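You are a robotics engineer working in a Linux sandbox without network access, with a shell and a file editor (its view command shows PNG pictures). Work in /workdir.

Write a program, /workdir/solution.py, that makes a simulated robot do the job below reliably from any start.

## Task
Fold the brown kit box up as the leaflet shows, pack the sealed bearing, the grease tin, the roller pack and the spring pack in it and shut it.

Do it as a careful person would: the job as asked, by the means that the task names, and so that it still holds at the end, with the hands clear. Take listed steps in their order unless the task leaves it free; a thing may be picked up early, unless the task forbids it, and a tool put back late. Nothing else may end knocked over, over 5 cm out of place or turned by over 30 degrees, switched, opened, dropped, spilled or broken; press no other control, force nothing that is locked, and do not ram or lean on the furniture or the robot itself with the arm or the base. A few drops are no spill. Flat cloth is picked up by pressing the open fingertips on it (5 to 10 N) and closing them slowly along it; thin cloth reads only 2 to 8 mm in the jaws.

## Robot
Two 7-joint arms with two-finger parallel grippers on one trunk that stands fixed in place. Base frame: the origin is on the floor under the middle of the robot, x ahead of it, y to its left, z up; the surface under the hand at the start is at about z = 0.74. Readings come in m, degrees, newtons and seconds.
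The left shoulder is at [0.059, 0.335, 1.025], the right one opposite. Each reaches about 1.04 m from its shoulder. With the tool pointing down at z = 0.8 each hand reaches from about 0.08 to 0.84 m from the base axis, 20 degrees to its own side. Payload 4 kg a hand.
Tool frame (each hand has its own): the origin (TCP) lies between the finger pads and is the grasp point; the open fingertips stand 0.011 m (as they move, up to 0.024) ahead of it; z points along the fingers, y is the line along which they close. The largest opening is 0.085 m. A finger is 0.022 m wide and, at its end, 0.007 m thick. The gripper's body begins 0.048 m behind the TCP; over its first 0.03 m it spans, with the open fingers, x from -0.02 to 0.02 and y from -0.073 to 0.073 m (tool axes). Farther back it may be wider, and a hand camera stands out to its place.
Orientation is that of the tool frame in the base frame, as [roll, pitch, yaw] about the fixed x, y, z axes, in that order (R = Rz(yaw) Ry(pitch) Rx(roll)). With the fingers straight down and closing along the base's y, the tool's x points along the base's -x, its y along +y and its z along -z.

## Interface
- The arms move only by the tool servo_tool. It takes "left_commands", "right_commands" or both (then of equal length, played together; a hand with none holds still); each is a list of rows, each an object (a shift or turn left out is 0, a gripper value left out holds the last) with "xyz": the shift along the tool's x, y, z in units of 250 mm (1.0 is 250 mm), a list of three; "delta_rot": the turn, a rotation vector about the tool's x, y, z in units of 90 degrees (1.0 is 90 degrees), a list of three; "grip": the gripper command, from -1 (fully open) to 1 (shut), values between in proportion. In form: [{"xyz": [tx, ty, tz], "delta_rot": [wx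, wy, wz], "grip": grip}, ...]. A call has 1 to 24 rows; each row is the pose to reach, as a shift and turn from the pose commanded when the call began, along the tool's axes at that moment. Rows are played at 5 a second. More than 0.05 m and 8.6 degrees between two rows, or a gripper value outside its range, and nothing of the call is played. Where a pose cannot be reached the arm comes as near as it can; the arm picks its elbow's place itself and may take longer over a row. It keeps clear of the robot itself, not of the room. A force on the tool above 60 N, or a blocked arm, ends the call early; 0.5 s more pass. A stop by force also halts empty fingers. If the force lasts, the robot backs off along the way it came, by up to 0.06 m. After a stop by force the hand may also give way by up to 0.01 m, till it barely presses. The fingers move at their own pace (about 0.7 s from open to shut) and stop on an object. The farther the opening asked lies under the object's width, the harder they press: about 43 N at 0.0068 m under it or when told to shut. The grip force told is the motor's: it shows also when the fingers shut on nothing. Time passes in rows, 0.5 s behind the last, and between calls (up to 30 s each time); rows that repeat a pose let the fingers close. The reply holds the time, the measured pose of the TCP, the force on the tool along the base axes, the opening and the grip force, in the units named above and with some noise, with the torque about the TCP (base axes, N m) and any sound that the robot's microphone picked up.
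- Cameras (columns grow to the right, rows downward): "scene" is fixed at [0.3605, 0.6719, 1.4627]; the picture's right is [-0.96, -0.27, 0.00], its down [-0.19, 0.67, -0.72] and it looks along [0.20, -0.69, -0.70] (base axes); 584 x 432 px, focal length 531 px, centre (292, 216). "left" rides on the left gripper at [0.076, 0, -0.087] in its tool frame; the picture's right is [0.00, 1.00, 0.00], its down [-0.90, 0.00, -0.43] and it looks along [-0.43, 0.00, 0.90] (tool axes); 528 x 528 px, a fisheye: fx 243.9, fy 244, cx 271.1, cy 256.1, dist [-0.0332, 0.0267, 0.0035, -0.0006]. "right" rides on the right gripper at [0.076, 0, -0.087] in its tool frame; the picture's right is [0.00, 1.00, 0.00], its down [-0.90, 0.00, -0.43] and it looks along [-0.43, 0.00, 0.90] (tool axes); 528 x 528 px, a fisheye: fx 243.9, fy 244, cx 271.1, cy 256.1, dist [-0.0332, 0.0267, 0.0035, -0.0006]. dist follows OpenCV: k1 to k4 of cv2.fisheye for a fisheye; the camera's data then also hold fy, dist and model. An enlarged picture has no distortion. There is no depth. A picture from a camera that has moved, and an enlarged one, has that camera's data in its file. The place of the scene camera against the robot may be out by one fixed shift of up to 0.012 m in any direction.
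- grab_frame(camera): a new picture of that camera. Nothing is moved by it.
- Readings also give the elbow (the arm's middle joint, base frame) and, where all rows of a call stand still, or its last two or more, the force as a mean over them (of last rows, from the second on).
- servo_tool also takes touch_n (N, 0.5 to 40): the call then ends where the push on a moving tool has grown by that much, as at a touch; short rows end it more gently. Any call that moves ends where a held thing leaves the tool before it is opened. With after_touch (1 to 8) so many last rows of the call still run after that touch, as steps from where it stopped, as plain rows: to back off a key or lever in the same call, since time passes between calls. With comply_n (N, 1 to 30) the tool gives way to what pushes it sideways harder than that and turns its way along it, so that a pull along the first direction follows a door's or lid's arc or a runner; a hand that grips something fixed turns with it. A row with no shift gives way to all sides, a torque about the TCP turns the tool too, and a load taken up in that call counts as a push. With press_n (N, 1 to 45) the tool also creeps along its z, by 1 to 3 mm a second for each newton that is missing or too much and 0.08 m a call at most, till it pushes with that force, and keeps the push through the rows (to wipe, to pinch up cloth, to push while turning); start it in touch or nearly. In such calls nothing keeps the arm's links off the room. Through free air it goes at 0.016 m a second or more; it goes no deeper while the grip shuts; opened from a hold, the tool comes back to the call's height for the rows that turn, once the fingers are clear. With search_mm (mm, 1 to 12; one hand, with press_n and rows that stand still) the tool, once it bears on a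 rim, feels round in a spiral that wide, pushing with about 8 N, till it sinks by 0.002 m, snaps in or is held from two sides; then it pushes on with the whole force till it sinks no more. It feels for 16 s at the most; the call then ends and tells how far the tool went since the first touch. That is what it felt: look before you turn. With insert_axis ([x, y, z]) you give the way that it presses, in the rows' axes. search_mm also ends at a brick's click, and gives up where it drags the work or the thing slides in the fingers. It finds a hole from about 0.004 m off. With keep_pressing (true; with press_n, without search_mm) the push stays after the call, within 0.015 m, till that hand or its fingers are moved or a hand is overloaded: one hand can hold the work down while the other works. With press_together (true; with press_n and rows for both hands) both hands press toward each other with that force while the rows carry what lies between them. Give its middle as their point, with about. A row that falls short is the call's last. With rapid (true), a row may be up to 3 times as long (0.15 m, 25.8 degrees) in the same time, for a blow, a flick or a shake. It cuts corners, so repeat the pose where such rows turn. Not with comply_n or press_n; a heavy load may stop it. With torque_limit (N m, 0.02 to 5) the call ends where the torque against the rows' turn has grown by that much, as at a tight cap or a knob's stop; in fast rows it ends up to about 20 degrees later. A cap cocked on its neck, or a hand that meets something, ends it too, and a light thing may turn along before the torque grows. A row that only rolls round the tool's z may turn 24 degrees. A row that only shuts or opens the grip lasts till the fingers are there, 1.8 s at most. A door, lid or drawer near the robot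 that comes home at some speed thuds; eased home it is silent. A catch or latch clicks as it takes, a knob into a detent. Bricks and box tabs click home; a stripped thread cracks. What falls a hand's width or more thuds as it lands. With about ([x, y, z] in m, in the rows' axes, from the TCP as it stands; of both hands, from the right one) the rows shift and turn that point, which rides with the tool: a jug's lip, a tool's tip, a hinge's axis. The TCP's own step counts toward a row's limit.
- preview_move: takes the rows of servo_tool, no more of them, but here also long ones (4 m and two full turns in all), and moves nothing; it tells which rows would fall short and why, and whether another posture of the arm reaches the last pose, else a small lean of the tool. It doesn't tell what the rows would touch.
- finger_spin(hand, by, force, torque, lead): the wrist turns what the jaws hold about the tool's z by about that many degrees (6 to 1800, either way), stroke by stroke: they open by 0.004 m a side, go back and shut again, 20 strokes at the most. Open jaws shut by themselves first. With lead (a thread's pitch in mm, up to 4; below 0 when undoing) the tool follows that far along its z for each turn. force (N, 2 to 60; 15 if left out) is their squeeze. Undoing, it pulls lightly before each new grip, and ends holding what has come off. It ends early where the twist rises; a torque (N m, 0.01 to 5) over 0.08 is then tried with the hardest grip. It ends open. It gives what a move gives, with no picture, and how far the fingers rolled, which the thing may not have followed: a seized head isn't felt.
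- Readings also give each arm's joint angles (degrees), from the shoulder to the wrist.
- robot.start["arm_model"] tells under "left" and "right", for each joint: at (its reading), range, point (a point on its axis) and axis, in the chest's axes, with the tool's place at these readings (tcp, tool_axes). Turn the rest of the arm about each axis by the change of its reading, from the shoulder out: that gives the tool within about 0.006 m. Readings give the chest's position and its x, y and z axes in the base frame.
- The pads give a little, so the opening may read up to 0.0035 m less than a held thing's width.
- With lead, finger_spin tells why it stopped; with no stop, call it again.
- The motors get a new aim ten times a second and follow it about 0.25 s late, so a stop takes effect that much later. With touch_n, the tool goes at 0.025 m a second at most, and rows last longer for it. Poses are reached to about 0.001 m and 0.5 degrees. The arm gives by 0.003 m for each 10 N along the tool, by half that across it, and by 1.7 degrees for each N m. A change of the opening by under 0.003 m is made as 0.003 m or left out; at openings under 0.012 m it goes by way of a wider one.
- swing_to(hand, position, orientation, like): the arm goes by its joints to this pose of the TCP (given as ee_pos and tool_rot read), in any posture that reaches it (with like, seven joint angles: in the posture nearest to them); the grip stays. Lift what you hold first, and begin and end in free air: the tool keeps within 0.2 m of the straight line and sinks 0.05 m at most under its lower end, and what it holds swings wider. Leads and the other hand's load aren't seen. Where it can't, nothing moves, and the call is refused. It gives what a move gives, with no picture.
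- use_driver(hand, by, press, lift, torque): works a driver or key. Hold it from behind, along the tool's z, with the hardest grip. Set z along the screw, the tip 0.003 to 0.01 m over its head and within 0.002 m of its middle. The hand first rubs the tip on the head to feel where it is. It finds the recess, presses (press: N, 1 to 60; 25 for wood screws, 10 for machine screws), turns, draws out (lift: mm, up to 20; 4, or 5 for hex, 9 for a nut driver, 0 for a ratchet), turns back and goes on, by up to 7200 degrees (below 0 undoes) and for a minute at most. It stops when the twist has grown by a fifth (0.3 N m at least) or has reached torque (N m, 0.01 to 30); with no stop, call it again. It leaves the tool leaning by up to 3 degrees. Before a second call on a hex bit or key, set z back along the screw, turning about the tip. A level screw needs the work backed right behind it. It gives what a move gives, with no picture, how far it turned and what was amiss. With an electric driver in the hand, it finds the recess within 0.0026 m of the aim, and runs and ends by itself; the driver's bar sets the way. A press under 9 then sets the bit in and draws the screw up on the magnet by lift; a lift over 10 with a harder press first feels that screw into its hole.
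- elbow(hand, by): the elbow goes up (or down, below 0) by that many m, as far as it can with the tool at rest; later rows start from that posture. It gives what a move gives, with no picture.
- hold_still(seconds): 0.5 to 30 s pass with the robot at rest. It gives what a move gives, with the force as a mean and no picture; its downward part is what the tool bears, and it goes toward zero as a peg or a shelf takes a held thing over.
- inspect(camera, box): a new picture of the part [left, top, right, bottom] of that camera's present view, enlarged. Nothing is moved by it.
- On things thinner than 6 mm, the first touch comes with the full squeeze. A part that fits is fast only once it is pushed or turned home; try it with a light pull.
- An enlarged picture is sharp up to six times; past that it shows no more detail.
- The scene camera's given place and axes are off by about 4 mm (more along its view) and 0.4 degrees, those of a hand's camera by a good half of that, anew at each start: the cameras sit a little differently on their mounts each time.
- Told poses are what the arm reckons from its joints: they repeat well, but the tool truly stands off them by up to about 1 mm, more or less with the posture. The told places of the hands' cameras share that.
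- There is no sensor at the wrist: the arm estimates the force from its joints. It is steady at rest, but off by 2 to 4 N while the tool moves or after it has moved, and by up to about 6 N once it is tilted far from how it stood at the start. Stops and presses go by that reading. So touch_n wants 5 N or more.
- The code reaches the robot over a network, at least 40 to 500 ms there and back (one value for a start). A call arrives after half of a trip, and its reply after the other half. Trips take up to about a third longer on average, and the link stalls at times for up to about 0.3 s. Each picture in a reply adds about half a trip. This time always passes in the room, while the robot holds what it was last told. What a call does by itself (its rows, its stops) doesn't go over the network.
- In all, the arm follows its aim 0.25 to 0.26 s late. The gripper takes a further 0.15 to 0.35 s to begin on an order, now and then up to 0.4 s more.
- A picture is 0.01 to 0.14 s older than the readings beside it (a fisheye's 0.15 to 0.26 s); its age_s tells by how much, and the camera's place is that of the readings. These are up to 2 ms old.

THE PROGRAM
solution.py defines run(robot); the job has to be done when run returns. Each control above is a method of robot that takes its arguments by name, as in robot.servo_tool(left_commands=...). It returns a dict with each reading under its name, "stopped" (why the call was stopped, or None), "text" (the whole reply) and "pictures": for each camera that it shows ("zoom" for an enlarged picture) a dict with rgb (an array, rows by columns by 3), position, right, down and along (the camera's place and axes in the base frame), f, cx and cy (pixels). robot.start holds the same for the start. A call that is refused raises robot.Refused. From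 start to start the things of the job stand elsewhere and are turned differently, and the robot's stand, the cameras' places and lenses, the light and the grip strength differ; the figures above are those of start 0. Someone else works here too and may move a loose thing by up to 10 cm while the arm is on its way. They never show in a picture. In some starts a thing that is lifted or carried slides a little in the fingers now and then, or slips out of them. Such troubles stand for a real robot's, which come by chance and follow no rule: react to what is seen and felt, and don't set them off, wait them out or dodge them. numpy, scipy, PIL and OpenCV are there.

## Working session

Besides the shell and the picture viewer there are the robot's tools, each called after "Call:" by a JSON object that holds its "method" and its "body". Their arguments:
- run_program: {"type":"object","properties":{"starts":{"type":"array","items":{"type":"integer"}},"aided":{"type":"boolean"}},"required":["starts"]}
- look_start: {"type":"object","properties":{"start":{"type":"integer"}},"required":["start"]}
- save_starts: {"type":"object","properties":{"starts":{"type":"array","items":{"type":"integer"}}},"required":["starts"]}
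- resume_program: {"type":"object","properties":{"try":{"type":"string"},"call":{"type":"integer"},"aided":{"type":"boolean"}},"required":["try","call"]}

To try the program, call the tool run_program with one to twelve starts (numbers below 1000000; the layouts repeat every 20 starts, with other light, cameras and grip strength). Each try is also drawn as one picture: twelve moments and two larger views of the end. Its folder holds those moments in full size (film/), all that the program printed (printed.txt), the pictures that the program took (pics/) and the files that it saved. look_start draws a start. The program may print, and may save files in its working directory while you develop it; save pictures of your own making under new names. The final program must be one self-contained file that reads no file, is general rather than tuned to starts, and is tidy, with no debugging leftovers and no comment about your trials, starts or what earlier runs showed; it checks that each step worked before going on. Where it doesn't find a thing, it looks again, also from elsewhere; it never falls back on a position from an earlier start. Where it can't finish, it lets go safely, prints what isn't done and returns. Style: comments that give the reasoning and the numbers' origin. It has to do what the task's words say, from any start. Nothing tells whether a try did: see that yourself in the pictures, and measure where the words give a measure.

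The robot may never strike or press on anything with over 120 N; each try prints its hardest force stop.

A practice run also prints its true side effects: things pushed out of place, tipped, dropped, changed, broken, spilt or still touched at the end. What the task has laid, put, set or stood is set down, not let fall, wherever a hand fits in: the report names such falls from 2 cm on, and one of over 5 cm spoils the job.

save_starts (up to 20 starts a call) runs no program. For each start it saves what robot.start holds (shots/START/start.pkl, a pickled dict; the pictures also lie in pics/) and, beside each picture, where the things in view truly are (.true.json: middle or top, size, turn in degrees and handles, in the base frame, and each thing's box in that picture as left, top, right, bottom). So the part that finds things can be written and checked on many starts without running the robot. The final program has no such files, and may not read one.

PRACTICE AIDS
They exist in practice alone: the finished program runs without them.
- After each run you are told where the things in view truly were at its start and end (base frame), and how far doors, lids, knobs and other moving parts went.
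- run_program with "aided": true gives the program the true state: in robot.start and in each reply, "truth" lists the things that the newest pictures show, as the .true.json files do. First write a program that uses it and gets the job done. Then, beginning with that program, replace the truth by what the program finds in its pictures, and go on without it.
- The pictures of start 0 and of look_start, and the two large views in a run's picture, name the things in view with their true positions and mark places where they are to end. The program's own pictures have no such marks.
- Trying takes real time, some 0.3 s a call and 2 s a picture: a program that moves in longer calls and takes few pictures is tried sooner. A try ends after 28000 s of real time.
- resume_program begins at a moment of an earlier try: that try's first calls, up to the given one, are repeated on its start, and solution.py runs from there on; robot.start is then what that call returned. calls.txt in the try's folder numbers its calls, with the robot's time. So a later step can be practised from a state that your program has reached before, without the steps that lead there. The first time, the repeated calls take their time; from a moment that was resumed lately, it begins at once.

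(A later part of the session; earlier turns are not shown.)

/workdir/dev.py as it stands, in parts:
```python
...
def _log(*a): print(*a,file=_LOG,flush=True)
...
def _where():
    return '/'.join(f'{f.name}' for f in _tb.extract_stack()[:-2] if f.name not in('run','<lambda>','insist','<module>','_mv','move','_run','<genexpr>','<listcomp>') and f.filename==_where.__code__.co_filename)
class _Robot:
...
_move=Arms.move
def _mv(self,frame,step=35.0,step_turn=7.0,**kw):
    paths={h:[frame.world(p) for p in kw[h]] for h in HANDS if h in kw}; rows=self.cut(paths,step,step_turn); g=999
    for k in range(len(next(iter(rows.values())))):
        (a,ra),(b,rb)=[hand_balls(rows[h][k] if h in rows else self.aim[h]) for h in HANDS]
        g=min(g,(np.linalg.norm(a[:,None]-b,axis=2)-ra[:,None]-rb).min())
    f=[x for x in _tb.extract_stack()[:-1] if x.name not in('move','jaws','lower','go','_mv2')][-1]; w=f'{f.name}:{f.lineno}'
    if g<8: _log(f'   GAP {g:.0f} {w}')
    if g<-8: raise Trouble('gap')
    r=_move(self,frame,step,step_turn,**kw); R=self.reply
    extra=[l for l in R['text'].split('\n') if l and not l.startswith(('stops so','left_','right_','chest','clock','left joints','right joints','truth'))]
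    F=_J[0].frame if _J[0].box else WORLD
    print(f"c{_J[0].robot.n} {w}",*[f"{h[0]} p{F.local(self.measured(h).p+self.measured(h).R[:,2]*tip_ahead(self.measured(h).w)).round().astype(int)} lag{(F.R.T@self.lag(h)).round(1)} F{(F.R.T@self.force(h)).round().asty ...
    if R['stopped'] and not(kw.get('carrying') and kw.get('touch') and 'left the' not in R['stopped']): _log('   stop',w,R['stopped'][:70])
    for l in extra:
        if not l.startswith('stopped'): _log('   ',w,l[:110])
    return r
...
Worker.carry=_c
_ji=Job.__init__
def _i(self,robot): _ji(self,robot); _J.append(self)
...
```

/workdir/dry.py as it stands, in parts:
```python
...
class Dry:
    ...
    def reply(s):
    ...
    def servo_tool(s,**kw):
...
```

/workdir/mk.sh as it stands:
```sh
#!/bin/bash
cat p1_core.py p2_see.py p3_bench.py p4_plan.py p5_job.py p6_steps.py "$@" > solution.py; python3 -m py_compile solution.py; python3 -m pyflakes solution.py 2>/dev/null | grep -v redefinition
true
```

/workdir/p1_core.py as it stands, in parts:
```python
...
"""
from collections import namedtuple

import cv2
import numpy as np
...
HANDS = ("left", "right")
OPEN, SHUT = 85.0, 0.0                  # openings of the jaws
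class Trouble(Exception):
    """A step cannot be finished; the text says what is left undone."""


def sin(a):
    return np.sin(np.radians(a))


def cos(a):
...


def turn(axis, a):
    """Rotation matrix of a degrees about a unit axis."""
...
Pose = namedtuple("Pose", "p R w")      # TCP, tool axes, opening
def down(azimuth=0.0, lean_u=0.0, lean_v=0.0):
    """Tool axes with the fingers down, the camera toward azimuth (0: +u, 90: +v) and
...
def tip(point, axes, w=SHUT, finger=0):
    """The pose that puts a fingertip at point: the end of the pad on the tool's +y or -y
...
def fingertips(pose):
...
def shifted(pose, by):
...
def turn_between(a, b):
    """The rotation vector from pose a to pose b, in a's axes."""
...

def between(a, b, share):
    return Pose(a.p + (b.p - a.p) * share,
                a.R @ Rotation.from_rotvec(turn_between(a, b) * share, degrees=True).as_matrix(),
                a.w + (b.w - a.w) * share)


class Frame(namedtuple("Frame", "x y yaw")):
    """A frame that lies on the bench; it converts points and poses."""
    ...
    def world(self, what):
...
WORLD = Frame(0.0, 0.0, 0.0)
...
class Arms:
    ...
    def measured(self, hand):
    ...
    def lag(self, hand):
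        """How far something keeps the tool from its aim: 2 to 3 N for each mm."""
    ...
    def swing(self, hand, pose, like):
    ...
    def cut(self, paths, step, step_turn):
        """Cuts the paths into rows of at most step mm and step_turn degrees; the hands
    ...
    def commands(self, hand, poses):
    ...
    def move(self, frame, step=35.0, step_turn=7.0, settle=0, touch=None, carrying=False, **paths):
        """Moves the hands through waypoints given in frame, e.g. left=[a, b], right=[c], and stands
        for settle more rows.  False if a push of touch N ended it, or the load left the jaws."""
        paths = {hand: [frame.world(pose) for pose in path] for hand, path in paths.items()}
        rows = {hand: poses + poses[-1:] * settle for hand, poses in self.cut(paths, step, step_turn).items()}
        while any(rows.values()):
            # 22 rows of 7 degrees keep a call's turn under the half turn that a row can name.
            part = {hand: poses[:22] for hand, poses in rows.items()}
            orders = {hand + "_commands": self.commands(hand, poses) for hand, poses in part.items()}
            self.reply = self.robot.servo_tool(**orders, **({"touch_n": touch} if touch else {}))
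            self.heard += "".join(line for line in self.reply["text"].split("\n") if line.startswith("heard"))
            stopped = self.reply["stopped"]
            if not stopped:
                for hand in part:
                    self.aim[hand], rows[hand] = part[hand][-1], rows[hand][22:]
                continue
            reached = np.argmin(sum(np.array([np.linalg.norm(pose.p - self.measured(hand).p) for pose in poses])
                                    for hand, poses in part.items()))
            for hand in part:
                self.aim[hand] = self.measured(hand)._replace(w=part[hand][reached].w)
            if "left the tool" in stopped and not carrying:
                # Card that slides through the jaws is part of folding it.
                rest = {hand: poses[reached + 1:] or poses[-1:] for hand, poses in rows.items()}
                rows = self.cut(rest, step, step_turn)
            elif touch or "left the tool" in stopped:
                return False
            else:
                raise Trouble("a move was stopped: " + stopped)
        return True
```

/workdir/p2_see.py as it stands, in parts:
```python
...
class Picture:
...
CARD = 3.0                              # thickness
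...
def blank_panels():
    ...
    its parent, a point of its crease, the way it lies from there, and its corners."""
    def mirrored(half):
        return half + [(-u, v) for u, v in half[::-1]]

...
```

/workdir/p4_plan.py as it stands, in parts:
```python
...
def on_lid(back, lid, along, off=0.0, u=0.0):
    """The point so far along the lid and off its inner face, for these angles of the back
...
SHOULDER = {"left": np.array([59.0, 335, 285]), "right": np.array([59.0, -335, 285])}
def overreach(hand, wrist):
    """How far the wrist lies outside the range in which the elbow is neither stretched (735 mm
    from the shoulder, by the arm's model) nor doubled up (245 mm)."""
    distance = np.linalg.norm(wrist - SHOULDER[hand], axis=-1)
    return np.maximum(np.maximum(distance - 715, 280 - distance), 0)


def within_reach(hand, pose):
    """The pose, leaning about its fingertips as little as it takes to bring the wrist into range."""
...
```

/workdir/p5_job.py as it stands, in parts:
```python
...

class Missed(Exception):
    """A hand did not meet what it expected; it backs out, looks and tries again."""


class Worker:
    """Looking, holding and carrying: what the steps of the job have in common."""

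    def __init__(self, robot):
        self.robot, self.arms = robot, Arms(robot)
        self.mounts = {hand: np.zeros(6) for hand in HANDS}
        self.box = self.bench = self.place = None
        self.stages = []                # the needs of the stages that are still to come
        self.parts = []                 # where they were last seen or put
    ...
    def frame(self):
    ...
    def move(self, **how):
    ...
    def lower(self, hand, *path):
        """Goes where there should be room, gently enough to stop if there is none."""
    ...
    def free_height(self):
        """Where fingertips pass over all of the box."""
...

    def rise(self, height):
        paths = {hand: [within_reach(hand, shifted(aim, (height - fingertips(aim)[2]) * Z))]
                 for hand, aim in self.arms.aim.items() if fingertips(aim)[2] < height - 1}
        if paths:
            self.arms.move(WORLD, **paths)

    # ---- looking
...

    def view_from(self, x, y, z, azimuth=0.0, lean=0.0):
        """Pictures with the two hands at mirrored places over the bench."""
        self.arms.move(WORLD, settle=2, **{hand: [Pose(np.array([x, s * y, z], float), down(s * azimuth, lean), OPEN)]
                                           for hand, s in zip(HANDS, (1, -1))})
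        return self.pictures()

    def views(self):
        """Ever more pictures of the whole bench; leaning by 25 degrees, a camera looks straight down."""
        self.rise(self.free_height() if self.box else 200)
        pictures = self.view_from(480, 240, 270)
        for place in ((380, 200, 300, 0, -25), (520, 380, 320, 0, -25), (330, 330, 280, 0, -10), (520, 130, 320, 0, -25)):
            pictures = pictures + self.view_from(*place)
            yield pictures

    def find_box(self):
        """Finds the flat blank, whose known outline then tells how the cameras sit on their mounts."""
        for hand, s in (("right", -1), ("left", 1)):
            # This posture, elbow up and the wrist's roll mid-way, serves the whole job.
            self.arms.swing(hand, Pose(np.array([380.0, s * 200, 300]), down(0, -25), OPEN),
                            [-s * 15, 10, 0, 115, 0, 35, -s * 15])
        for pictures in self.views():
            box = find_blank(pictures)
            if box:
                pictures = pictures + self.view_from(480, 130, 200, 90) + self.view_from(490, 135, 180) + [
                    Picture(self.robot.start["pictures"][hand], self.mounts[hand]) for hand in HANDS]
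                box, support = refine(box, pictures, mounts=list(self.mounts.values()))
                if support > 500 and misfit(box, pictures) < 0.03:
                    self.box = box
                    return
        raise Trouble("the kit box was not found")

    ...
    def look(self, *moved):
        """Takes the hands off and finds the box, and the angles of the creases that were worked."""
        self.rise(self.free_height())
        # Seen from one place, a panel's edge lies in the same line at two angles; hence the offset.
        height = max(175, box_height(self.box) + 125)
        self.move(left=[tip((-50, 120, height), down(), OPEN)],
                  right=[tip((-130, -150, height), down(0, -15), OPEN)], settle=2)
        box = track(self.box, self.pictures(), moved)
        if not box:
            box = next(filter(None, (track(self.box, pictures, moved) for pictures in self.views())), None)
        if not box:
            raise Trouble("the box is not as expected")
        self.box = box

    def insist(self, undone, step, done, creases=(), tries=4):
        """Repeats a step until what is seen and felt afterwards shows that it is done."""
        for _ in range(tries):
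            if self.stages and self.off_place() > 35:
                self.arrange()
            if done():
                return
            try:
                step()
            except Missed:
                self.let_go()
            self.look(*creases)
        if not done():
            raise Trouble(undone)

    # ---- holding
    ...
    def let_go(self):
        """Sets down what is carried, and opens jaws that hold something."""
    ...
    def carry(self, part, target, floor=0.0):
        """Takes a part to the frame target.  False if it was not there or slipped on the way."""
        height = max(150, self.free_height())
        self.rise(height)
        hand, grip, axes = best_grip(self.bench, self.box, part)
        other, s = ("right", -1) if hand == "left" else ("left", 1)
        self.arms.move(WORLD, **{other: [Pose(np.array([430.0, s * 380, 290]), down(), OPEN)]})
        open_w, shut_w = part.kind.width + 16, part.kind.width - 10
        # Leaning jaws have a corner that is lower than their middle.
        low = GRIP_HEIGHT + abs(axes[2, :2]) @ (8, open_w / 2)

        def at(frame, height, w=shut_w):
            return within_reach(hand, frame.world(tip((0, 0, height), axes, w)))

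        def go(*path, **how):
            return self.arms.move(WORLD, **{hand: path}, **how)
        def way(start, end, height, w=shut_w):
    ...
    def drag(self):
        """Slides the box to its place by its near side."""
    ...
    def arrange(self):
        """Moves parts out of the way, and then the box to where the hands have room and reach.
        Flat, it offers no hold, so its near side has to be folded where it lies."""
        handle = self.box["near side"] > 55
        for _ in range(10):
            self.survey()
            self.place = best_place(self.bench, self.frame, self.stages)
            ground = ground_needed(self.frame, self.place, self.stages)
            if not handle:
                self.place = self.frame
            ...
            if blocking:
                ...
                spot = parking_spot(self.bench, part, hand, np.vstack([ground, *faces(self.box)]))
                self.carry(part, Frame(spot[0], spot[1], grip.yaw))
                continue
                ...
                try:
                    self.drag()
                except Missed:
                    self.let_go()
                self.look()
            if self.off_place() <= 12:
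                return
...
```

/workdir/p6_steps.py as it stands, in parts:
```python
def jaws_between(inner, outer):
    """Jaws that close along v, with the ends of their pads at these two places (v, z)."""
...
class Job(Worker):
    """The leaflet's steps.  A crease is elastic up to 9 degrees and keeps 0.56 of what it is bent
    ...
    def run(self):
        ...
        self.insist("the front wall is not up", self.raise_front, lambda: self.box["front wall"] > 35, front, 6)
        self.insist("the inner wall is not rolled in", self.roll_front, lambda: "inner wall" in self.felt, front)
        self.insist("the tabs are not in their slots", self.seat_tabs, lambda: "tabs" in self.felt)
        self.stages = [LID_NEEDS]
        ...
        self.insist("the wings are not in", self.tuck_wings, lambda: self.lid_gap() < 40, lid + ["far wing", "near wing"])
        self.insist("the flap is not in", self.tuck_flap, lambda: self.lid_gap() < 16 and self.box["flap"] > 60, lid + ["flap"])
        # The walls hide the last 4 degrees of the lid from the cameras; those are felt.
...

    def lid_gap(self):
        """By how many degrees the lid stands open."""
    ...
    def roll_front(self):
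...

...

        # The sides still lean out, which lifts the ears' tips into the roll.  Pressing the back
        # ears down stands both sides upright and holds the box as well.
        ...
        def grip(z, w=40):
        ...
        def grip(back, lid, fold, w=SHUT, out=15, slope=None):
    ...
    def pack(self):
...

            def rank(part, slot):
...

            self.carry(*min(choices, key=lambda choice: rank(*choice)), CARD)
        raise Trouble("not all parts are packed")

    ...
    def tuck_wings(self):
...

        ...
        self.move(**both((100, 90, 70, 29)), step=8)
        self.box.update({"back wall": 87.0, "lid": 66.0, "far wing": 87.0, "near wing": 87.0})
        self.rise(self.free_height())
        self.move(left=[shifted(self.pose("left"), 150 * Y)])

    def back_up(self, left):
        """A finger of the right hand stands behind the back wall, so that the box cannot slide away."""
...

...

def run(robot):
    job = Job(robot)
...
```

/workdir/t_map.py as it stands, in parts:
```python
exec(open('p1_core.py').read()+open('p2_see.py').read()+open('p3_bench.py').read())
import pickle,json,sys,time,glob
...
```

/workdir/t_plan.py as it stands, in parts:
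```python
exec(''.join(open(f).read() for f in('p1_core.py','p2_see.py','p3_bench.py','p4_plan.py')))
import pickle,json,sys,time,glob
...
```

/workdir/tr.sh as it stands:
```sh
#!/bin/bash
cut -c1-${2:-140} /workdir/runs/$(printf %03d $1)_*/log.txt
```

```bash
cd /workdir && python3 - <<'E'
def sub(f,a,b,n=1):
    s=open(f).read(); assert s.count(a)>=1,(f,a[:50]); open(f,'w').write(s.replace(a,b) if n==0 else s.replace(a,b,n))
sub('p1_core.py','''    """A step cannot be finished; the text says what is left undone."""
''','''    """A step cannot be finished; the text says what is left undone."""


class Missed(Trouble):
    """A hand did not meet what it expected; it backs out, looks and tries again."""
''')
sub('p1_core.py','from collections import namedtuple\n','from collections import namedtuple\nfrom contextlib import suppress\n')
s=open('p1_core.py').read()
i=s.index('        while any(rows.values()):')
s=s[:i]+'''        breaks = 0
        while any(rows.values()):
            # 22 rows of 7 degrees keep a call's turn under the half turn that a row can name.
            part = {hand: poses[:22] for hand, poses in rows.items()}
            orders = {hand + "_commands": self.commands(hand, poses) for hand, poses in part.items()}
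            self.reply = self.robot.servo_tool(**orders, **({"touch_n": touch} if touch else {}))
            self.heard += "".join(line for line in self.reply["text"].split("\\n") if line.startswith("heard"))
            stopped = self.reply["stopped"] or ""
            if not stopped and "out of reach" not in self.reply["text"]:
                for hand in part:
                    self.aim[hand], rows[hand] = part[hand][-1], rows[hand][22:]
                continue
            # The call has ended early, and the robot now aims at where it is.
            reached = np.argmin(sum(np.array([mismatch(pose, self.measured(hand)) for pose in poses])
                                    for hand, poses in part.items()))
            for hand in part:
                self.aim[hand] = self.measured(hand)._replace(w=part[hand][reached].w)
            slid, breaks = "left the tool" in stopped, breaks + 1
            if carrying if slid else stopped and touch:
                return False
            if not stopped and all(mismatch(poses[-1], self.aim[hand]) < 6 for hand, poses in rows.items()):
                break
            if stopped and not slid or breaks > 8:
                raise Missed("a move could not be finished")
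            # Card that slides through the jaws is part of folding it, and the row after
            # one that was out of reach need not be.
            rows = self.cut({hand: poses[reached + 1:] or poses[-1:] for hand, poses in rows.items()}, step, step_turn)
        return True
'''
s=s.replace('''def between(a, b, share):''','''def mismatch(a, b):
    """How far two poses differ; a degree counts as a millimetre."""
    return np.linalg.norm(b.p - a.p) + np.linalg.norm(turn_between(a, b))


def between(a, b, share):''')
open('p1_core.py','w').write(s)

sub('p4_plan.py','''    """How far the wrist lies outside the range in which the elbow is neither stretched (735 mm
    from the shoulder, by the arm's model) nor doubled up (245 mm)."""
    distance = np.linalg.norm(wrist - SHOULDER[hand], axis=-1)
    return np.maximum(np.maximum(distance - 715, 280 - distance), 0)
''','''    """How far the wrist lies outside its good range.  The upper arm measures 421 mm and the forearm
    314, so the elbow is stretched at 735 mm from the shoulder and doubled up at 245.  The upper arm
    also keeps 12 degrees off the vertical, where the shoulder would wind round to its stop."""
    distance, from_above = (np.linalg.norm(wrist - SHOULDER[hand] - z * Z, axis=-1) for z in (0, 421))
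    return np.max([distance - 715, 280 - distance, 400 - from_above, 0 * distance], 0)
''')
sub('p5_job.py','''class Missed(Exception):
    """A hand did not meet what it expected; it backs out, looks and tries again."""


''','')
sub('p5_job.py','''    def rise(self, height):
        paths = {hand: [within_reach(hand, shifted(aim, (height - fingertips(aim)[2]) * Z))]
                 for hand, aim in self.arms.aim.items() if fingertips(aim)[2] < height - 1}
        if paths:
            self.arms.move(WORLD, **paths)
''','''    def travel(self, frame, settle=2, **poses):
        """A move through free air, which need not end just at its aim."""
        with suppress(Missed):
            self.arms.move(WORLD, settle=settle,
                           **{hand: [within_reach(hand, frame.world(pose))] for hand, pose in poses.items()})

    def rise(self, height):
        poses = {hand: shifted(aim, (height - fingertips(aim)[2]) * Z)
                 for hand, aim in self.arms.aim.items() if fingertips(aim)[2] < height - 1}
        if poses:
            self.travel(WORLD, 0, **poses)

    def straighten(self):
        """Takes the posture that serves the whole job: elbows up, and the wrists' roll mid-way."""
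        for hand, pose in mirrored(*VIEWS[0]).items():
            roll = -13 * np.sign(pose.p[1])
            self.arms.swing(hand, pose, [roll, 18, 0, 95, 0, 67, roll])

    def hands_off(self):
        """Lifts the hands over the box, and unwinds the arms if an elbow has wandered far round."""
        self.rise(self.free_height() if self.box else 200)
        if any(abs(self.arms.reply[hand + "_joint angles"][2]) > 90 for hand in HANDS):
            self.travel(WORLD, **mirrored(*VIEWS[0]))
            self.straighten()
''')
sub('p5_job.py','''    def view_from(self, x, y, z, azimuth=0.0, lean=0.0):
        """Pictures with the two hands at mirrored places over the bench."""
        self.arms.move(WORLD, settle=2, **{hand: [Pose(np.array([x, s * y, z], float), down(s * azimuth, lean), OPEN)]
                                           for hand, s in zip(HANDS, (1, -1))})
        return self.pictures()

    def views(self):
        """Ever more pictures of the whole bench; leaning by 25 degrees, a camera looks straight down."""
        self.rise(self.free_height() if self.box else 200)
        pictures = self.view_from(480, 240, 270)
        for place in ((380, 200, 300, 0, -25), (520, 380, 320, 0, -25), (330, 330, 280, 0, -10), (520, 130, 320, 0, -25)):
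            pictures = pictures + self.view_from(*place)
            yield pictures
''','''    def view_from(self, *place):
        self.travel(WORLD, **mirrored(*place))
        return self.pictures()

    def views(self):
        """Ever more pictures of the whole bench."""
        self.hands_off()
        pictures = self.view_from(*VIEWS[0])
        for place in VIEWS[1:]:
            pictures = pictures + self.view_from(*place)
            yield pictures
''')
sub('p5_job.py','''        for hand, s in (("right", -1), ("left", 1)):
            # This posture, elbow up and the wrist's roll mid-way, serves the whole job.
            self.arms.swing(hand, Pose(np.array([380.0, s * 200, 300]), down(0, -25), OPEN),
                            [-s * 15, 10, 0, 115, 0, 35, -s * 15])
''','''        self.straighten()
''')
sub('p5_job.py','''class Worker:''','''def mirrored(x, y, z, azimuth=0.0, lean=0.0):
    """Poses of the two open hands at mirrored places over the bench."""
    return {hand: Pose(np.array([x, s * y, z], float), down(s * azimuth, lean), OPEN) for hand, s in zip(HANDS, (1, -1))}


# Places to look from.  A camera looks 25 degrees back toward its fingers, which hide what lies
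# beyond them, so it is turned to the side to see the ground in front of the robot.
VIEWS = [(480, 240, 270), (400, 170, 270, 90, 10), (380, 330, 250, 90, 12), (540, 380, 280, 0, -10), (540, 130, 320, 0, -25)]


class Worker:''')
sub('p5_job.py','''        self.rise(self.free_height())
        # Seen from one place''','''        self.hands_off()
        # Seen from one place''')
sub('p5_job.py','''        self.move(left=[tip((-50, 120, height), down(), OPEN)],
                  right=[tip((-130, -150, height), down(0, -15), OPEN)], settle=2)
''','''        self.travel(self.frame, left=tip((-30, 120, height), down(), OPEN),
                    right=tip((-130, -150, height), down(0, -15), OPEN))
''')
sub('p5_job.py','''            try:
                step()
            except Missed:
                self.let_go()
            self.look(*creases)
''','''            self.attempt(step)
            self.look(*creases)
''')
sub('p5_job.py','''    def insist(self''','''    def attempt(self, step, *how):
        try:
            step(*how)
        except Missed:
            self.let_go()

    def insist(self''')
sub('p5_job.py','''                try:
                    self.drag()
                except Missed:
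                    self.let_go()
''','''                self.attempt(self.drag)
''')
sub('p5_job.py','self.carry(part, Frame(spot[0], spot[1], grip.yaw))','self.attempt(self.carry, part, Frame(spot[0], spot[1], grip.yaw))')
sub('p5_job.py','''        self.arms.move(WORLD, **{other: [Pose(np.array([430.0, s * 380, 290]), down(), OPEN)]})
''','''        self.travel(WORLD, 0, **{other: mirrored(450, 380, 270)[other]})
''')
sub('p5_job.py','''        other, s = ("right", -1) if hand == "left" else ("left", 1)
''','''        other = "right" if hand == "left" else "left"
''')
sub('p2_see.py','def mirrored(half)','def whole(half)'); sub('p2_see.py','mirrored(','whole(',0)
sub('p6_steps.py','self.carry(*min(choices, key=lambda choice: rank(*choice)), CARD)','self.attempt(self.carry, *min(choices, key=lambda choice: rank(*choice)), CARD)')
sub('p6_steps.py','''self.roll_front, lambda: "inner wall" in self.felt, front)''','''self.roll_front,
                    lambda: "inner wall" in self.felt and self.box["front wall"] > 75, front)''')
sub('p6_steps.py','''        # The sides still lean out,''','''        self.felt.discard("inner wall")
        # The sides still lean out,''')
s=open('p6_steps.py').read()
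i,j=s.index('    def back_up('),s.index('def run(robot):')
s=s[:i]+'''    def back_up(self, above, ceiling):
        """A finger of the right hand goes behind the back wall, so that the box cannot slide away.
        That levers the lid up by 5 degrees, so the left hand first comes down to the pose ceiling."""
        axes = down(0, 0, -30)
        self.move(left=[above], right=[tip((0, -125, self.free_height()), axes)])
        self.move(right=[tip((0, -120, 70), axes)])
        self.lower("right", tip((0, -110, 36), axes))
        self.move(left=[ceiling], step=15)
        self.move(right=[tip((0, -95, 36), axes)], step=8)

    def tuck_flap(self):
        """One fingertip holds the lid at a known angle while the other folds the flap in behind the
        front wall; then the first presses on, and feels whether the flap has gone in."""
        def span(gap, fold, w=66):      # the outer pad ends on the flap, 25 mm from its crease
            a = gap - fold
            end = on_lid(88, 92 - gap, 163) + turn(X, a) @ (0, 25, CARD / 2)
            return tip(end, down(0, 0, np.degrees(np.arcsin((1.5 + 25 * sin(fold) - 1.5 * cos(fold)) / w)) - gap), w, -1)

        # At 22 degrees the flap's end swings past the wall's top; it meets that height at 14.
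        gap = min(22, self.lid_gap())
        self.back_up(shifted(span(gap, 35), 70 * Z), span(gap, 35))
        self.move(left=[span(gap, fold) for fold in (53, 70, 85, 97, 107)], step=4, settle=1)
        self.move(left=[span(15, 107), span(11, 106)], step=5, settle=1)
        self.move(left=[jaws_between((5, 64), (84, 64))], step=3, settle=3)
        if self.arms.lag("left")[2] < 4:
            self.felt.add("flap")
        self.move(left=[jaws_between((5, 85), (88, 85))], right=[shifted(self.pose("right"), -20 * Y)], step=8)
        self.box.update({"back wall": 88.0, "lid": 83.0, "flap": 90.0})

    def press_lid(self):
        def finger(z):
            return tip((0, 60, z), down(0, 0, 15))

        self.back_up(finger(125), finger(95))
        self.move(left=[finger(50)], step=3, touch=15, settle=3)
        if fingertips(self.arms.measured("left"))[2] < 55:  # shut, it lies 52 mm high, and the finger leans
            self.felt.add("lid")
        self.move(left=[finger(85)], right=[shifted(self.pose("right"), -20 * Y)], step=8)
        self.box.update({"back wall": 90.0, "lid": 90.0})


'''+s[j:]
s=s.replace('''lambda: self.lid_gap() < 16 and self.box["flap"] > 60, lid + ["flap"])''','''lambda: "flap" in self.felt and self.lid_gap() < 13, lid + ["flap"])''')
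s=s.replace('''{"back wall": 87.0, "lid": 66.0,''','''{"back wall": 86.0, "lid": 70.0,''')
open('p6_steps.py','w').write(s)
sub('dev.py','''    r=_move(self,frame,step,step_turn,**kw); R=self.reply''','''    try: r=_move(self,frame,step,step_turn,**kw)
    except Missed: _log('   MISSED',w,(self.reply['stopped'] or [l for l in self.reply['text'].split('\\n') if 'reach' in l][0][50:])[:110]); raise
    R=self.reply''')
sub('dev.py',"'lower','go','_mv2')","'lower','go','_mv2','travel')")
sub('dev.py',"'insist','<module>'","'insist','attempt','<module>'")
sub('dev.py',"_ji=Job.__init__","_st=Worker.straighten\ndef _s(self):\n    if self.box: _log('   STRAIGHTEN',[np.round(self.arms.reply[h+'_joint angles'][:3]).tolist() for h in HANDS])\n    _st(self)\nWorker.straighten=_s\n_ji=Job.__init__")
E
python3 mkres.py 062_start9 32 'self.tuck_wings()
self.look("back wall","lid")
_TRACE[:]=["back wall","lid","flap","inner wall"]
self.tuck_flap()
_TRACE[:]=[]
self.look("back wall","lid","flap")
_log(self.felt)
self.press_lid()
self.look("back wall","lid")
_log(self.felt)'
```

```text
resume at call 446
```

Call:
{"method": "resume_program", "body": {"try": "062_start9", "call": 446, "aided": true}}

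```text
start 9: the program ran to its end; ended at 1162 s after 54 calls; force stops 0; side effects: none; picture: runs/065_start9/film.png
truly, at the start (base frame, m): brown kit box middle [0.439, 0.063, 0.741], turned 149.0 degrees; sealed bearing middle [0.48, 0.36, 0.749], turned 136.0 degrees; brown kit box inside top [0.438, 0.062, 0.743], turned 149.0 degrees; grease tin middle [0.704, 0.237, 0.75], turned 138.0 degrees; roller pack middle [0.33, -0.337, 0.751], turned -32.0 degrees; spring pack middle [0.518, -0.227, 0.751], turned -83.0 degrees; brown kit box wall top middle [0.511, 0.182, 0.741], turned to -0.0 degrees (shut 90.0, open 0.0); brown kit box inner wall middle [0.526, 0.206, 0.741], turned to 0.0 degrees (shut 90.0, open 0.0); brown kit box front wall middle [0.497, 0.158, 0.741], turned to -0.0 degrees (shut 90.0, open 0.0); brown kit box right front ear middle [0.407, 0.215, 0.741], turned to -0.0 degrees (shut 90.0, open 0.0); brown kit box left front ear middle [0.588, 0.104, 0.741], turned to -0.0 degrees (shut 90.0, open 0.0); brown kit box left back ear middle [0.471, -0.086, 0.741], turned to 0.0 degrees (shut 90.0, open 0.0); brown kit box left lid wing middle [0.405, -0.175, 0.741], turned to 0.0 degrees (shut 90.0, open 0.0); brown kit box right side middle [0.348, 0.119, 0.741], turned to 0.0 degrees (shut 90.0, open 0.0); brown kit box left side middle [0.529, 0.008, 0.741], turned to -0.0 degrees (shut 90.0, open 0.0); brown kit box back wall middle [0.381, -0.031, 0.741], turned to -0.0 degrees (shut 90.0, open 0.0)
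truly, at the end (base frame, m): brown kit box inside top [0.44, 0.072, 0.743], turned -180.0 degrees; brown kit box wall top middle [0.439, 0.157, 0.791], turned to 87.1 degrees (shut 90.0, open 0.0); brown kit box right front ear middle [0.387, 0.157, 0.766], turned to 89.6 degrees (shut 90.0, open 0.0); brown kit box front wall middle [0.439, 0.16, 0.766], turned to 89.4 degrees (shut 90.0, open 0.0); brown kit box lid flap middle [0.439, 0.149, 0.769], turned to 87.3 degrees (shut 90.0, open 0.0); brown kit box inner wall middle [0.439, 0.153, 0.767], turned to 92.1 degrees (shut 90.0, open 0.0); brown kit box lid middle [0.44, 0.067, 0.79], turned to 92.5 degrees (shut 90.0, open 0.0); brown kit box right lid wing middle [0.362, 0.07, 0.77], turned to 87.7 degrees (shut 90.0, open 0.0); brown kit box right side middle [0.358, 0.073, 0.766], turned to 89.3 degrees (shut 90.0, open 0.0); brown kit box back wall middle [0.44, -0.014, 0.766], turned to 88.1 degrees (shut 90.0, open 0.0); brown kit box left lid wing middle [0.517, 0.07, 0.771], turned to 87.7 degrees (shut 90.0, open 0.0); brown kit box left side middle [0.522, 0.074, 0.766], turned to 89.3 degrees (shut 90.0, open 0.0); yellow plug middle [0.319, -0.402, 0.747], turned -90.0 degrees; yellow lead middle [0.472, -0.402, 0.743]; yellow plug middle [0.319, -0.448, 0.747], turned -90.0 degrees; box leaflet middle [0.731, -0.091, 0.873], turned -89.0 degrees
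truly, parts that move: brown kit box wall top turns from 90 (shut) to 0 (open) degrees: -0 at the start, -0 to 87.1 on the way, 87.1 at the end; brown kit box inner wall turns from 90 (shut) to 0 (open) degrees: 0 at the start, 0 to 92.1 on the way, 92.1 at the end; brown kit box front wall turns from 90 (shut) to 0 (open) degrees: -0 at the start, -0 to 89.4 on the way, 89.4 at the end; brown kit box right front ear turns from 90 (shut) to 0 (open) degrees: -0 at the start, -0 to 89.6 on the way, 89.6 at the end; brown kit box left front ear turns from 90 (shut) to 0 (open) degrees: -0 at the start, -0 to -0 on the way, -0 at the end; brown kit box left back ear turns from 90 (shut) to 0 (open) degrees: 0 at the start, 0 to 96.1 on the way, 91 at the end; brown kit box left lid wing turns from 90 (shut) to 0 (open) degrees: 0 at the start, 0 to 100.1 on the way, 87.7 at the end; brown kit box right side turns from 90 (shut) to 0 (open) degrees: 0 at the start, 0 to 89.3 on the way, 89.3 at the end
The box is folded, packed and shut.
```

```bash
cd /workdir && ./tr.sh 65;  grep "tuck_flap\|press_lid" runs/065_start9/moves.txt | sed 's/ q\[[^]]*\]//g' | cut -c1-80 | tail -6
```

```text
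  T start (-0.3,-0.1,-0.1)  l[-1 -1  0] r[-1  1 -4]
#0 c14 t1095 _resumed/look (440,73,1) err(-0.1,-0.4,0.6) F=90/89 T=90/87 I=90/92 B=83/85 L=72/70 P=51/53 Fs=90/89 Fw=87/87 Ns=90/89 Nw=87/87
  T 0 (0.1,0.4,-0.6) B=86 L=72 P=53 I=92 l[0 0 3] r[-3  1  0]
  T 0 (0.1,0.4,-0.6) B=87 L=70 P=53 I=92 l[0 0 2] r[-2 -1  2]
  T 0 (0.1,1.4,-0.6) B=88 L=70 P=53 I=92 l[-1 -1  1] r[-3  0  3]
  T 1 (0.1,1.4,-0.6) B=88 L=70 P=66 I=92 l[-1 -1  2] r[-3  1  2]
  T 2 (0.1,1.4,-0.3) B=88 L=70 P=82 I=92 l[0 0 4] r[-3  0  2]
  T 3 (0.1,1.4,-0.3) B=88 L=70 P=92 I=92 l[-1  1  4] r[-3  0  2]
  T 4 (0.1,0.4,-0.3) B=87 L=70 P=101 I=92 l[-2  3  4] r[-3 -1  2]
  T 0 (0.1,0.4,-0.3) B=88 L=76 P=102 I=92 l[0 1 4] r[-3 -1  2]
  T 1 (0.1,0.4,-0.3) B=88 L=80 P=102 I=92 l[-1  0  4] r[-3  0  2]
  T 0 (0.1,0.4,-0.3) B=88 L=84 P=93 I=92 l[-2  0  2] r[-2  2  1]
  T 0 (0.1,0.4,-0.3) B=88 L=84 P=93 I=92 l[ 0 -2  1] r[-2  2 -1]
#1 c43 t1137 _resumed/look (440,73,1) err(-0.3,-0.1,0.3) B=88/88 L=84/84 P=73/93 
{'flap'}
#2 c54 t1160 _resumed/look (440,73,1) err(-0.3,-0.2,0.5) B=90/88 L=86/92 P=75/87 Nf=91/90 
{'lid', 'flap'}
c32 tuck_flap:1527 l p[ 1 39 73] lag[0.8 1.4 0.9] F[0 1 4] w66.2 
c34 tuck_flap:1527 l p[ 1 40 64] lag[0.9 1.3 0.4] F[-1  0  4] w67.0 
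c36 tuck_flap:1528 l p[ 0 45 64] lag[0.1 0.5 0. ] F[-2  0  2] w78.8 
c38 tuck_flap:1531 l p[ 1 48 85] lag[ 0.8  1.2 -0.2] F[ 0 -2  1] w82.8 r p[  -2 
c49 press_lid:1539 l p[ 1 61 51] lag[0.8 0.8 1. ] F[ 0 -2  4] w0.0 
c50 press_lid:1542 l p[ 0 61 85] lag[0.4 0.8 0.1] F[-1 -2  1] w0.0 r p[  -2 -115
```

```bash
cd /workdir; ./mk.sh dev.py; timeout 500 python3 dry2.py 7 0 13 18 2>&1 | cut -c1-400
```

```text
The box is folded, packed and shut.
The box is folded, packed and shut.
The box is folded, packed and shut.
The box is folded, packed and shut.
7 t816 calls 401 GAP 0 fold_side:1241 GAP 1 fold_side:1242 GAP 7 fold_side:1251
0 t810 calls 401 GAP 0 fold_side:1241 GAP 1 fold_side:1242 GAP 7 fold_side:1251
13 t888 calls 432 GAP 0 fold_side:1241 GAP 1 fold_side:1242 GAP 7 fold_side:1251
18 t815 calls 400 l limit j4@pinch_ear:1265=0; l limit j4@pinch_ear:1266=3; l limit j4@pinch_ear:1267=3GAP 0 fold_side:1241 GAP 1 fold_side:1242 GAP 7 fold_side:1251
```

Call:
{"method": "run_program", "body": {"starts": [7,13,18,2], "aided": true}}

```text
start 7: the program ran to its end; ended at 1160 s after 552 calls; force stops 0; side effects: none; picture: runs/066_start7/film.png
truly, at the start (base frame, m): brown kit box middle [0.458, 0.094, 0.741], turned 153.0 degrees; sealed bearing middle [0.368, 0.309, 0.749], turned 176.0 degrees; brown kit box inside top [0.458, 0.092, 0.743], turned 153.0 degrees; grease tin middle [0.668, 0.3, 0.75], turned 169.0 degrees; roller pack middle [0.361, -0.284, 0.751], turned 72.0 degrees; spring pack middle [0.516, -0.277, 0.751], turned -130.0 degrees; brown kit box left back ear middle [0.503, -0.053, 0.741], turned to 0.0 degrees (shut 90.0, open 0.0); brown kit box left lid wing middle [0.445, -0.146, 0.741], turned to 0.0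 degrees (shut 90.0, open 0.0); brown kit box inner wall middle [0.533, 0.243, 0.741], turned to 0.0 degrees (shut 90.0, open 0.0); brown kit box wall top middle [0.521, 0.218, 0.741], turned to -0.0 degrees (shut 90.0, open 0.0); brown kit box left side middle [0.553, 0.046, 0.741], turned to -0.0 degrees (shut 90.0, open 0.0); brown kit box front wall middle [0.508, 0.193, 0.741], turned to -0.0 degrees (shut 90.0, open 0.0); brown kit box back wall middle [0.408, -0.005, 0.741], turned to -0.0 degrees (shut 90.0, open 0.0); brown kit box lid middle [0.361, -0.1, 0.741], turned to -0.0 degrees (shut 90.0, open 0.0); brown kit box right front ear middle [0.414, 0.242, 0.741], turned to -0.0 degrees (shut 90.0, open 0.0); box leaflet middle [0.798, -0.013, 0.873], turned -105.0 degrees
truly, at the end (base frame, m): brown kit box inside top [0.52, 0.124, 0.743], turned 176.0 degrees; brown kit box wall top middle [0.525, 0.209, 0.791], turned to 85.9 degrees (shut 90.0, open 0.0); brown kit box right front ear middle [0.473, 0.212, 0.766], turned to 89.6 degrees (shut 90.0, open 0.0); brown kit box lid flap middle [0.525, 0.202, 0.769], turned to 89.8 degrees (shut 90.0, open 0.0); brown kit box front wall middle [0.525, 0.212, 0.766], turned to 89.4 degrees (shut 90.0, open 0.0); brown kit box inner wall middle [0.525, 0.205, 0.767], turned to 93.3 degrees (shut 90.0, open 0.0); brown kit box lid middle [0.52, 0.12, 0.79], turned to 90.4 degrees (shut 90.0, open 0.0); brown kit box right lid wing middle [0.442, 0.128, 0.771], turned to 87.7 degrees (shut 90.0, open 0.0); brown kit box right side middle [0.438, 0.13, 0.766], turned to 89.2 degrees (shut 90.0, open 0.0); brown kit box back wall middle [0.515, 0.039, 0.766], turned to 90.1 degrees (shut 90.0, open 0.0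); brown kit box left lid wing middle [0.597, 0.119, 0.771], turned to 87.7 degrees (shut 90.0, open 0.0); brown kit box left side middle [0.602, 0.12, 0.766], turned to 89.2 degrees (shut 90.0, open 0.0); box leaflet middle [0.798, -0.013, 0.873], turned -105.0 degrees; yellow plug middle [0.369, -0.402, 0.747], turned -90.0 degrees
truly, parts that move: brown kit box left back ear turns from 90 (shut) to 0 (open) degrees: 0 at the start, 0 to 170 on the way, 91.5 at the end; brown kit box left lid wing turns from 90 (shut) to 0 (open) degrees: 0 at the start, 0 to 102.3 on the way, 87.7 at the end; brown kit box inner wall turns from 90 (shut) to 0 (open) degrees: 0 at the start, 0 to 108.2 on the way, 93.3 at the end; brown kit box wall top turns from 90 (shut) to 0 (open) degrees: -0 at the start, -0 to 98.6 on the way, 85.9 at the end; brown kit box left side turns from 90 (shut) to 0 (open) degrees: -0 at the start, -0 to 131.9 on the way, 89.2 at the end; brown kit box front wall turns from 90 (shut) to 0 (open) degrees: -0 at the start, -0 to 98.2 on the way, 89.4 at the end; brown kit box back wall turns from 90 (shut) to 0 (open) degrees: -0 at the start, -0 to 90.7 on the way, 90.1 at the end; brown kit box lid turns from 90 (shut) to 0 (open) degrees: -0 at the start, -1.3 to 90.4 on the way, 90.4 at the end
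The box is folded, packed and shut.

start 13: the program ran to its end; ended at 1114 s after 537 calls; force stops 0; side effects: none; picture: runs/066_start13/film.png
truly, at the start (base frame, m): brown kit box middle [0.451, 0.114, 0.741], turned 139.0 degrees; sealed bearing middle [0.385, 0.38, 0.749], turned -143.0 degrees; brown kit box inside top [0.45, 0.113, 0.743], turned 139.0 degrees; grease tin middle [0.488, 0.403, 0.75], turned 17.0 degrees; roller pack middle [0.548, -0.274, 0.751], turned 84.0 degrees; spring pack middle [0.41, -0.198, 0.751], turned 44.0 degrees; brown kit box left back ear middle [0.458, -0.039, 0.741], turned to 0.0 degrees (shut 90.0, open 0.0); brown kit box left lid wing middle [0.379, -0.115, 0.741], turned to 0.0 degrees (shut 90.0, open 0.0); brown kit box inner wall middle [0.56, 0.24, 0.741], turned to -0.0 degrees (shut 90.0, open 0.0); brown kit box right front ear middle [0.445, 0.269, 0.741], turned to -0.0 degrees (shut 90.0, open 0.0); brown kit box wall top middle [0.542, 0.219, 0.741], turned to -0.0 degrees (shut 90.0, open 0.0); brown kit box left side middle [0.531, 0.045, 0.741], turned to -0.0 degrees (shut 90.0, open 0.0); yellow lead middle [0.522, -0.352, 0.743]; brown kit box front wall middle [0.524, 0.198, 0.741], turned to -0.0 degrees (shut 90.0, open 0.0); brown kit box back wall middle [0.378, 0.03, 0.741], turned to -0.0 degrees (shut 90.0, open 0.0); box leaflet middle [0.803, -0.037, 0.873], turned -106.0 degrees
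truly, at the end (base frame, m): brown kit box inside top [0.502, 0.141, 0.743], turned 179.0 degrees; brown kit box wall top middle [0.503, 0.226, 0.791], turned to 85.5 degrees (shut 90.0, open 0.0); brown kit box right front ear middle [0.451, 0.227, 0.766], turned to 89.6 degrees (shut 90.0, open 0.0); brown kit box lid flap middle [0.503, 0.219, 0.769], turned to 90.4 degrees (shut 90.0, open 0.0); brown kit box front wall middle [0.504, 0.23, 0.766], turned to 89.4 degrees (shut 90.0, open 0.0); brown kit box inner wall middle [0.503, 0.223, 0.767], turned to 93.6 degrees (shut 90.0, open 0.0); brown kit box lid middle [0.502, 0.138, 0.79], turned to 89.9 degrees (shut 90.0, open 0.0); brown kit box right lid wing middle [0.424, 0.143, 0.771], turned to 87.7 degrees (shut 90.0, open 0.0); brown kit box right side middle [0.42, 0.144, 0.766], turned to 89.2 degrees (shut 90.0, open 0.0); brown kit box back wall middle [0.501, 0.056, 0.766], turned to 90.6 degrees (shut 90.0, open 0.0); brown kit box left lid wing middle [0.58, 0.14, 0.771], turned to 87.7 degrees (shut 90.0, open 0.0); brown kit box left side middle [0.584, 0.141, 0.766], turned to 89.2 degrees (shut 90.0, open 0.0); yellow plug middle [0.369, -0.352, 0.747], turned -90.0 degrees; yellow lead middle [0.522, -0.352, 0.743]; yellow plug middle [0.369, -0.398, 0.747], turned -90.0 degrees; box leaflet middle [0.804, -0.037, 0.873], turned -106.0 degrees
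truly, parts that move: brown kit box left back ear turns from 90 (shut) to 0 (open) degrees: 0 at the start, -0.2 to 172 on the way, 95.7 at the end; brown kit box left lid wing turns from 90 (shut) to 0 (open) degrees: 0 at the start, 0 to 99.9 on the way, 87.7 at the end; brown kit box inner wall turns from 90 (shut) to 0 (open) degrees: -0 at the start, -0 to 109 on the way, 93.6 at the end; brown kit box right front ear turns from 90 (shut) to 0 (open) degrees: -0 at the start, -0 to 171.2 on the way, 89.6 at the end; brown kit box wall top turns from 90 (shut) to 0 (open) degrees: -0 at the start, -0 to 98.7 on the way, 85.5 at the end; brown kit box left side turns from 90 (shut) to 0 (open) degrees: -0 at the start, -0 to 134.1 on the way, 89.2 at the end; brown kit box front wall turns from 90 (shut) to 0 (open) degrees: -0 at the start, -0 to 97.8 on the way, 89.4 at the end; brown kit box back wall turns from 90 (shut) to 0 (open) degrees: -0 at the start, -0.2 to 90.7 on the way, 90.6 at the end
The box is folded, packed and shut.

start 18: the program ran to its end; ended at 1247 s after 570 calls; force stops 0; side effects: none; picture: runs/066_start18/film.png
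truly, at the start (base frame, m): brown kit box middle [0.408, 0.046, 0.741], turned 154.0 degrees; sealed bearing middle [0.327, 0.267, 0.749], turned -170.0 degrees; brown kit box inside top [0.408, 0.044, 0.743], turned 154.0 degrees; grease tin middle [0.524, 0.3, 0.75], turned -56.0 degrees; roller pack middle [0.462, -0.403, 0.751], turned -128.0 degrees; spring pack middle [0.588, -0.358, 0.751], turned 110.0 degrees; brown kit box inner wall middle [0.481, 0.196, 0.741], turned to 0.0 degrees (shut 90.0, open 0.0); brown kit box wall top middle [0.469, 0.171, 0.741], turned to -0.0 degrees (shut 90.0, open 0.0); brown kit box front wall middle [0.457, 0.146, 0.741], turned to -0.0 degrees (shut 90.0, open 0.0); brown kit box left front ear middle [0.553, 0.101, 0.741], turned to -0.0 degrees (shut 90.0, open 0.0); brown kit box right front ear middle [0.362, 0.193, 0.741], turned to -0.0 degrees (shut 90.0, open 0.0); box leaflet middle [0.735, 0.066, 0.873], turned -106.0 degrees; brown kit box left side middle [0.504, 0.0, 0.741], turned to -0.0 degrees (shut 90.0, open 0.0); brown kit box right side middle [0.313, 0.092, 0.741], turned to 0.0 degrees (shut 90.0, open 0.0); brown kit box left lid wing middle [0.399, -0.195, 0.741], turned to 0.0 degrees (shut 90.0, open 0.0); brown kit box left back ear middle [0.456, -0.1, 0.741], turned to 0.0 degrees (shut 90.0, open 0.0)
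truly, at the end (base frame, m): brown kit box inside top [0.435, 0.033, 0.743], turned -173.0 degrees; brown kit box wall top middle [0.424, 0.118, 0.791], turned to 86.5 degrees (shut 90.0, open 0.0); brown kit box right front ear middle [0.372, 0.111, 0.766], turned to 89.6 degrees (shut 90.0, open 0.0); brown kit box lid flap middle [0.425, 0.11, 0.769], turned to 87.8 degrees (shut 90.0, open 0.0); brown kit box front wall middle [0.424, 0.121, 0.766], turned to 89.4 degrees (shut 90.0, open 0.0); brown kit box inner wall middle [0.425, 0.114, 0.767], turned to 92.6 degrees (shut 90.0, open 0.0); brown kit box lid middle [0.436, 0.029, 0.79], turned to 92.1 degrees (shut 90.0, open 0.0); brown kit box right lid wing middle [0.358, 0.022, 0.771], turned to 87.7 degrees (shut 90.0, open 0.0); brown kit box right side middle [0.354, 0.025, 0.766], turned to 89.2 degrees (shut 90.0, open 0.0); brown kit box back wall middle [0.446, -0.052, 0.766], turned to 88.5 degrees (shut 90.0, open 0.0); brown kit box left lid wing middle [0.512, 0.041, 0.771], turned to 87.7 degrees (shut 90.0, open 0.0); brown kit box left side middle [0.516, 0.045, 0.766], turned to 89.2 degrees (shut 90.0, open 0.0); brown kit box left back ear middle [0.499, -0.041, 0.766], turned to 90.0 degrees (shut 90.0, open 0.0); box leaflet middle [0.735, 0.066, 0.873], turned -106.0 degrees; yellow plug middle [0.319, -0.452, 0.747], turned -90.0 degrees; yellow lead middle [0.472, -0.452, 0.743]
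truly, parts that move: brown kit box inner wall turns from 90 (shut) to 0 (open) degrees: 0 at the start, 0 to 108.5 on the way, 92.6 at the end; brown kit box wall top turns from 90 (shut) to 0 (open) degrees: -0 at the start, -0 to 98.4 on the way, 86.5 at the end; brown kit box front wall turns from 90 (shut) to 0 (open) degrees: -0 at the start, -0 to 97.4 on the way, 89.4 at the end; brown kit box left front ear turns from 90 (shut) to 0 (open) degrees: -0 at the start, -0.9 to 170.1 on the way, 89.6 at the end; brown kit box right front ear turns from 90 (shut) to 0 (open) degrees: -0 at the start, -0 to 169.7 on the way, 89.6 at the end; brown kit box left side turns from 90 (shut) to 0 (open) degrees: -0 at the start, -0 to 134.6 on the way, 89.2 at the end; brown kit box right side turns from 90 (shut) to 0 (open) degrees: 0 at the start, 0 to 133.3 on the way, 89.2 at the end; brown kit box left lid wing turns from 90 (shut) to 0 (open) degrees: 0 at the start, 0 to 100.5 on the way, 87.7 at the end
The box is folded, packed and shut.

start 2: the program ran to its end; ended at 1000 s after 512 calls; force stops 0; side effects: none; picture: runs/066_start2/film.png
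truly, at the start (base frame, m): brown kit box middle [0.442, 0.012, 0.741], turned -171.0 degrees; sealed bearing middle [0.335, 0.273, 0.749], turned 129.0 degrees; brown kit box inside top [0.443, 0.011, 0.743], turned -171.0 degrees; grease tin middle [0.564, 0.254, 0.75], turned -94.0 degrees; roller pack middle [0.705, -0.345, 0.751], turned 140.0 degrees; spring pack middle [0.317, -0.372, 0.751], turned -89.0 degrees; brown kit box left front ear middle [0.529, 0.14, 0.741], turned to -0.0 degrees (shut 90.0, open 0.0); brown kit box wall top middle [0.421, 0.15, 0.741], turned to -0.0 degrees (shut 90.0, open 0.0); brown kit box front wall middle [0.425, 0.122, 0.741], turned to -0.0 degrees (shut 90.0, open 0.0); brown kit box inner wall middle [0.416, 0.177, 0.741], turned to 0.0 degrees (shut 90.0, open 0.0); brown kit box left side middle [0.547, 0.029, 0.741], turned to 0.0 degrees (shut 90.0, open 0.0); brown kit box lid middle [0.476, -0.202, 0.741], turned to 0.0 degrees (shut 90.0, open 0.0); brown kit box lid flap middle [0.492, -0.302, 0.741], turned to 0.0 degrees (shut 90.0, open 0.0); brown kit box left lid wing middle [0.572, -0.19, 0.741], turned to 0.0 degrees (shut 90.0, open 0.0); brown kit box right lid wing middle [0.382, -0.221, 0.741], turned to 0.0 degrees (shut 90.0, open 0.0); brown kit box back wall middle [0.46, -0.098, 0.741], turned to -0.0 degrees (shut 90.0, open 0.0)
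truly, at the end (base frame, m): brown kit box inside top [0.457, -0.016, 0.743], turned -175.0 degrees; brown kit box wall top middle [0.449, 0.069, 0.791], turned to 82.7 degrees (shut 90.0, open 0.0); brown kit box lid flap middle [0.45, 0.062, 0.769], turned to 89.4 degrees (shut 90.0, open 0.0); brown kit box front wall middle [0.449, 0.073, 0.766], turned to 89.5 degrees (shut 90.0, open 0.0); brown kit box inner wall middle [0.45, 0.065, 0.767], turned to 96.4 degrees (shut 90.0, open 0.0); brown kit box lid middle [0.457, -0.019, 0.79], turned to 90.8 degrees (shut 90.0, open 0.0); brown kit box right lid wing middle [0.38, -0.023, 0.771], turned to 87.7 degrees (shut 90.0, open 0.0); brown kit box right side middle [0.375, -0.021, 0.766], turned to 89.2 degrees (shut 90.0, open 0.0); brown kit box back wall middle [0.465, -0.1, 0.766], turned to 89.7 degrees (shut 90.0, open 0.0); brown kit box left lid wing middle [0.534, -0.009, 0.771], turned to 87.7 degrees (shut 90.0, open 0.0); brown kit box left side middle [0.538, -0.007, 0.766], turned to 89.2 degrees (shut 90.0, open 0.0); yellow plug middle [0.319, -0.452, 0.747], turned -90.0 degrees; yellow lead middle [0.472, -0.452, 0.743]; yellow plug middle [0.319, -0.498, 0.747], turned -90.0 degrees; box leaflet middle [0.782, 0.012, 0.873], turned -82.0 degrees; yellow lead middle [0.472, -0.498, 0.743]
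truly, parts that move: brown kit box left front ear turns from 90 (shut) to 0 (open) degrees: -0 at the start, -0.2 to 172 on the way, 89.6 at the end; brown kit box wall top turns from 90 (shut) to 0 (open) degrees: -0 at the start, -0 to 98.7 on the way, 82.7 at the end; brown kit box front wall turns from 90 (shut) to 0 (open) degrees: -0 at the start, -0 to 98.2 on the way, 89.5 at the end; brown kit box inner wall turns from 90 (shut) to 0 (open) degrees: 0 at the start, 0 to 111.9 on the way, 96.4 at the end; brown kit box left side turns from 90 (shut) to 0 (open) degrees: 0 at the start, 0 to 134.2 on the way, 89.2 at the end; brown kit box lid turns from 90 (shut) to 0 (open) degrees: 0 at the start, -1.3 to 90.8 on the way, 90.8 at the end; brown kit box lid flap turns from 90 (shut) to 0 (open) degrees: 0 at the start, -0.8 to 106.9 on the way, 89.4 at the end; brown kit box left lid wing turns from 90 (shut) to 0 (open) degrees: 0 at the start, 0 to 98.5 on the way, 87.7 at the end
The box is folded, packed and shut.
```

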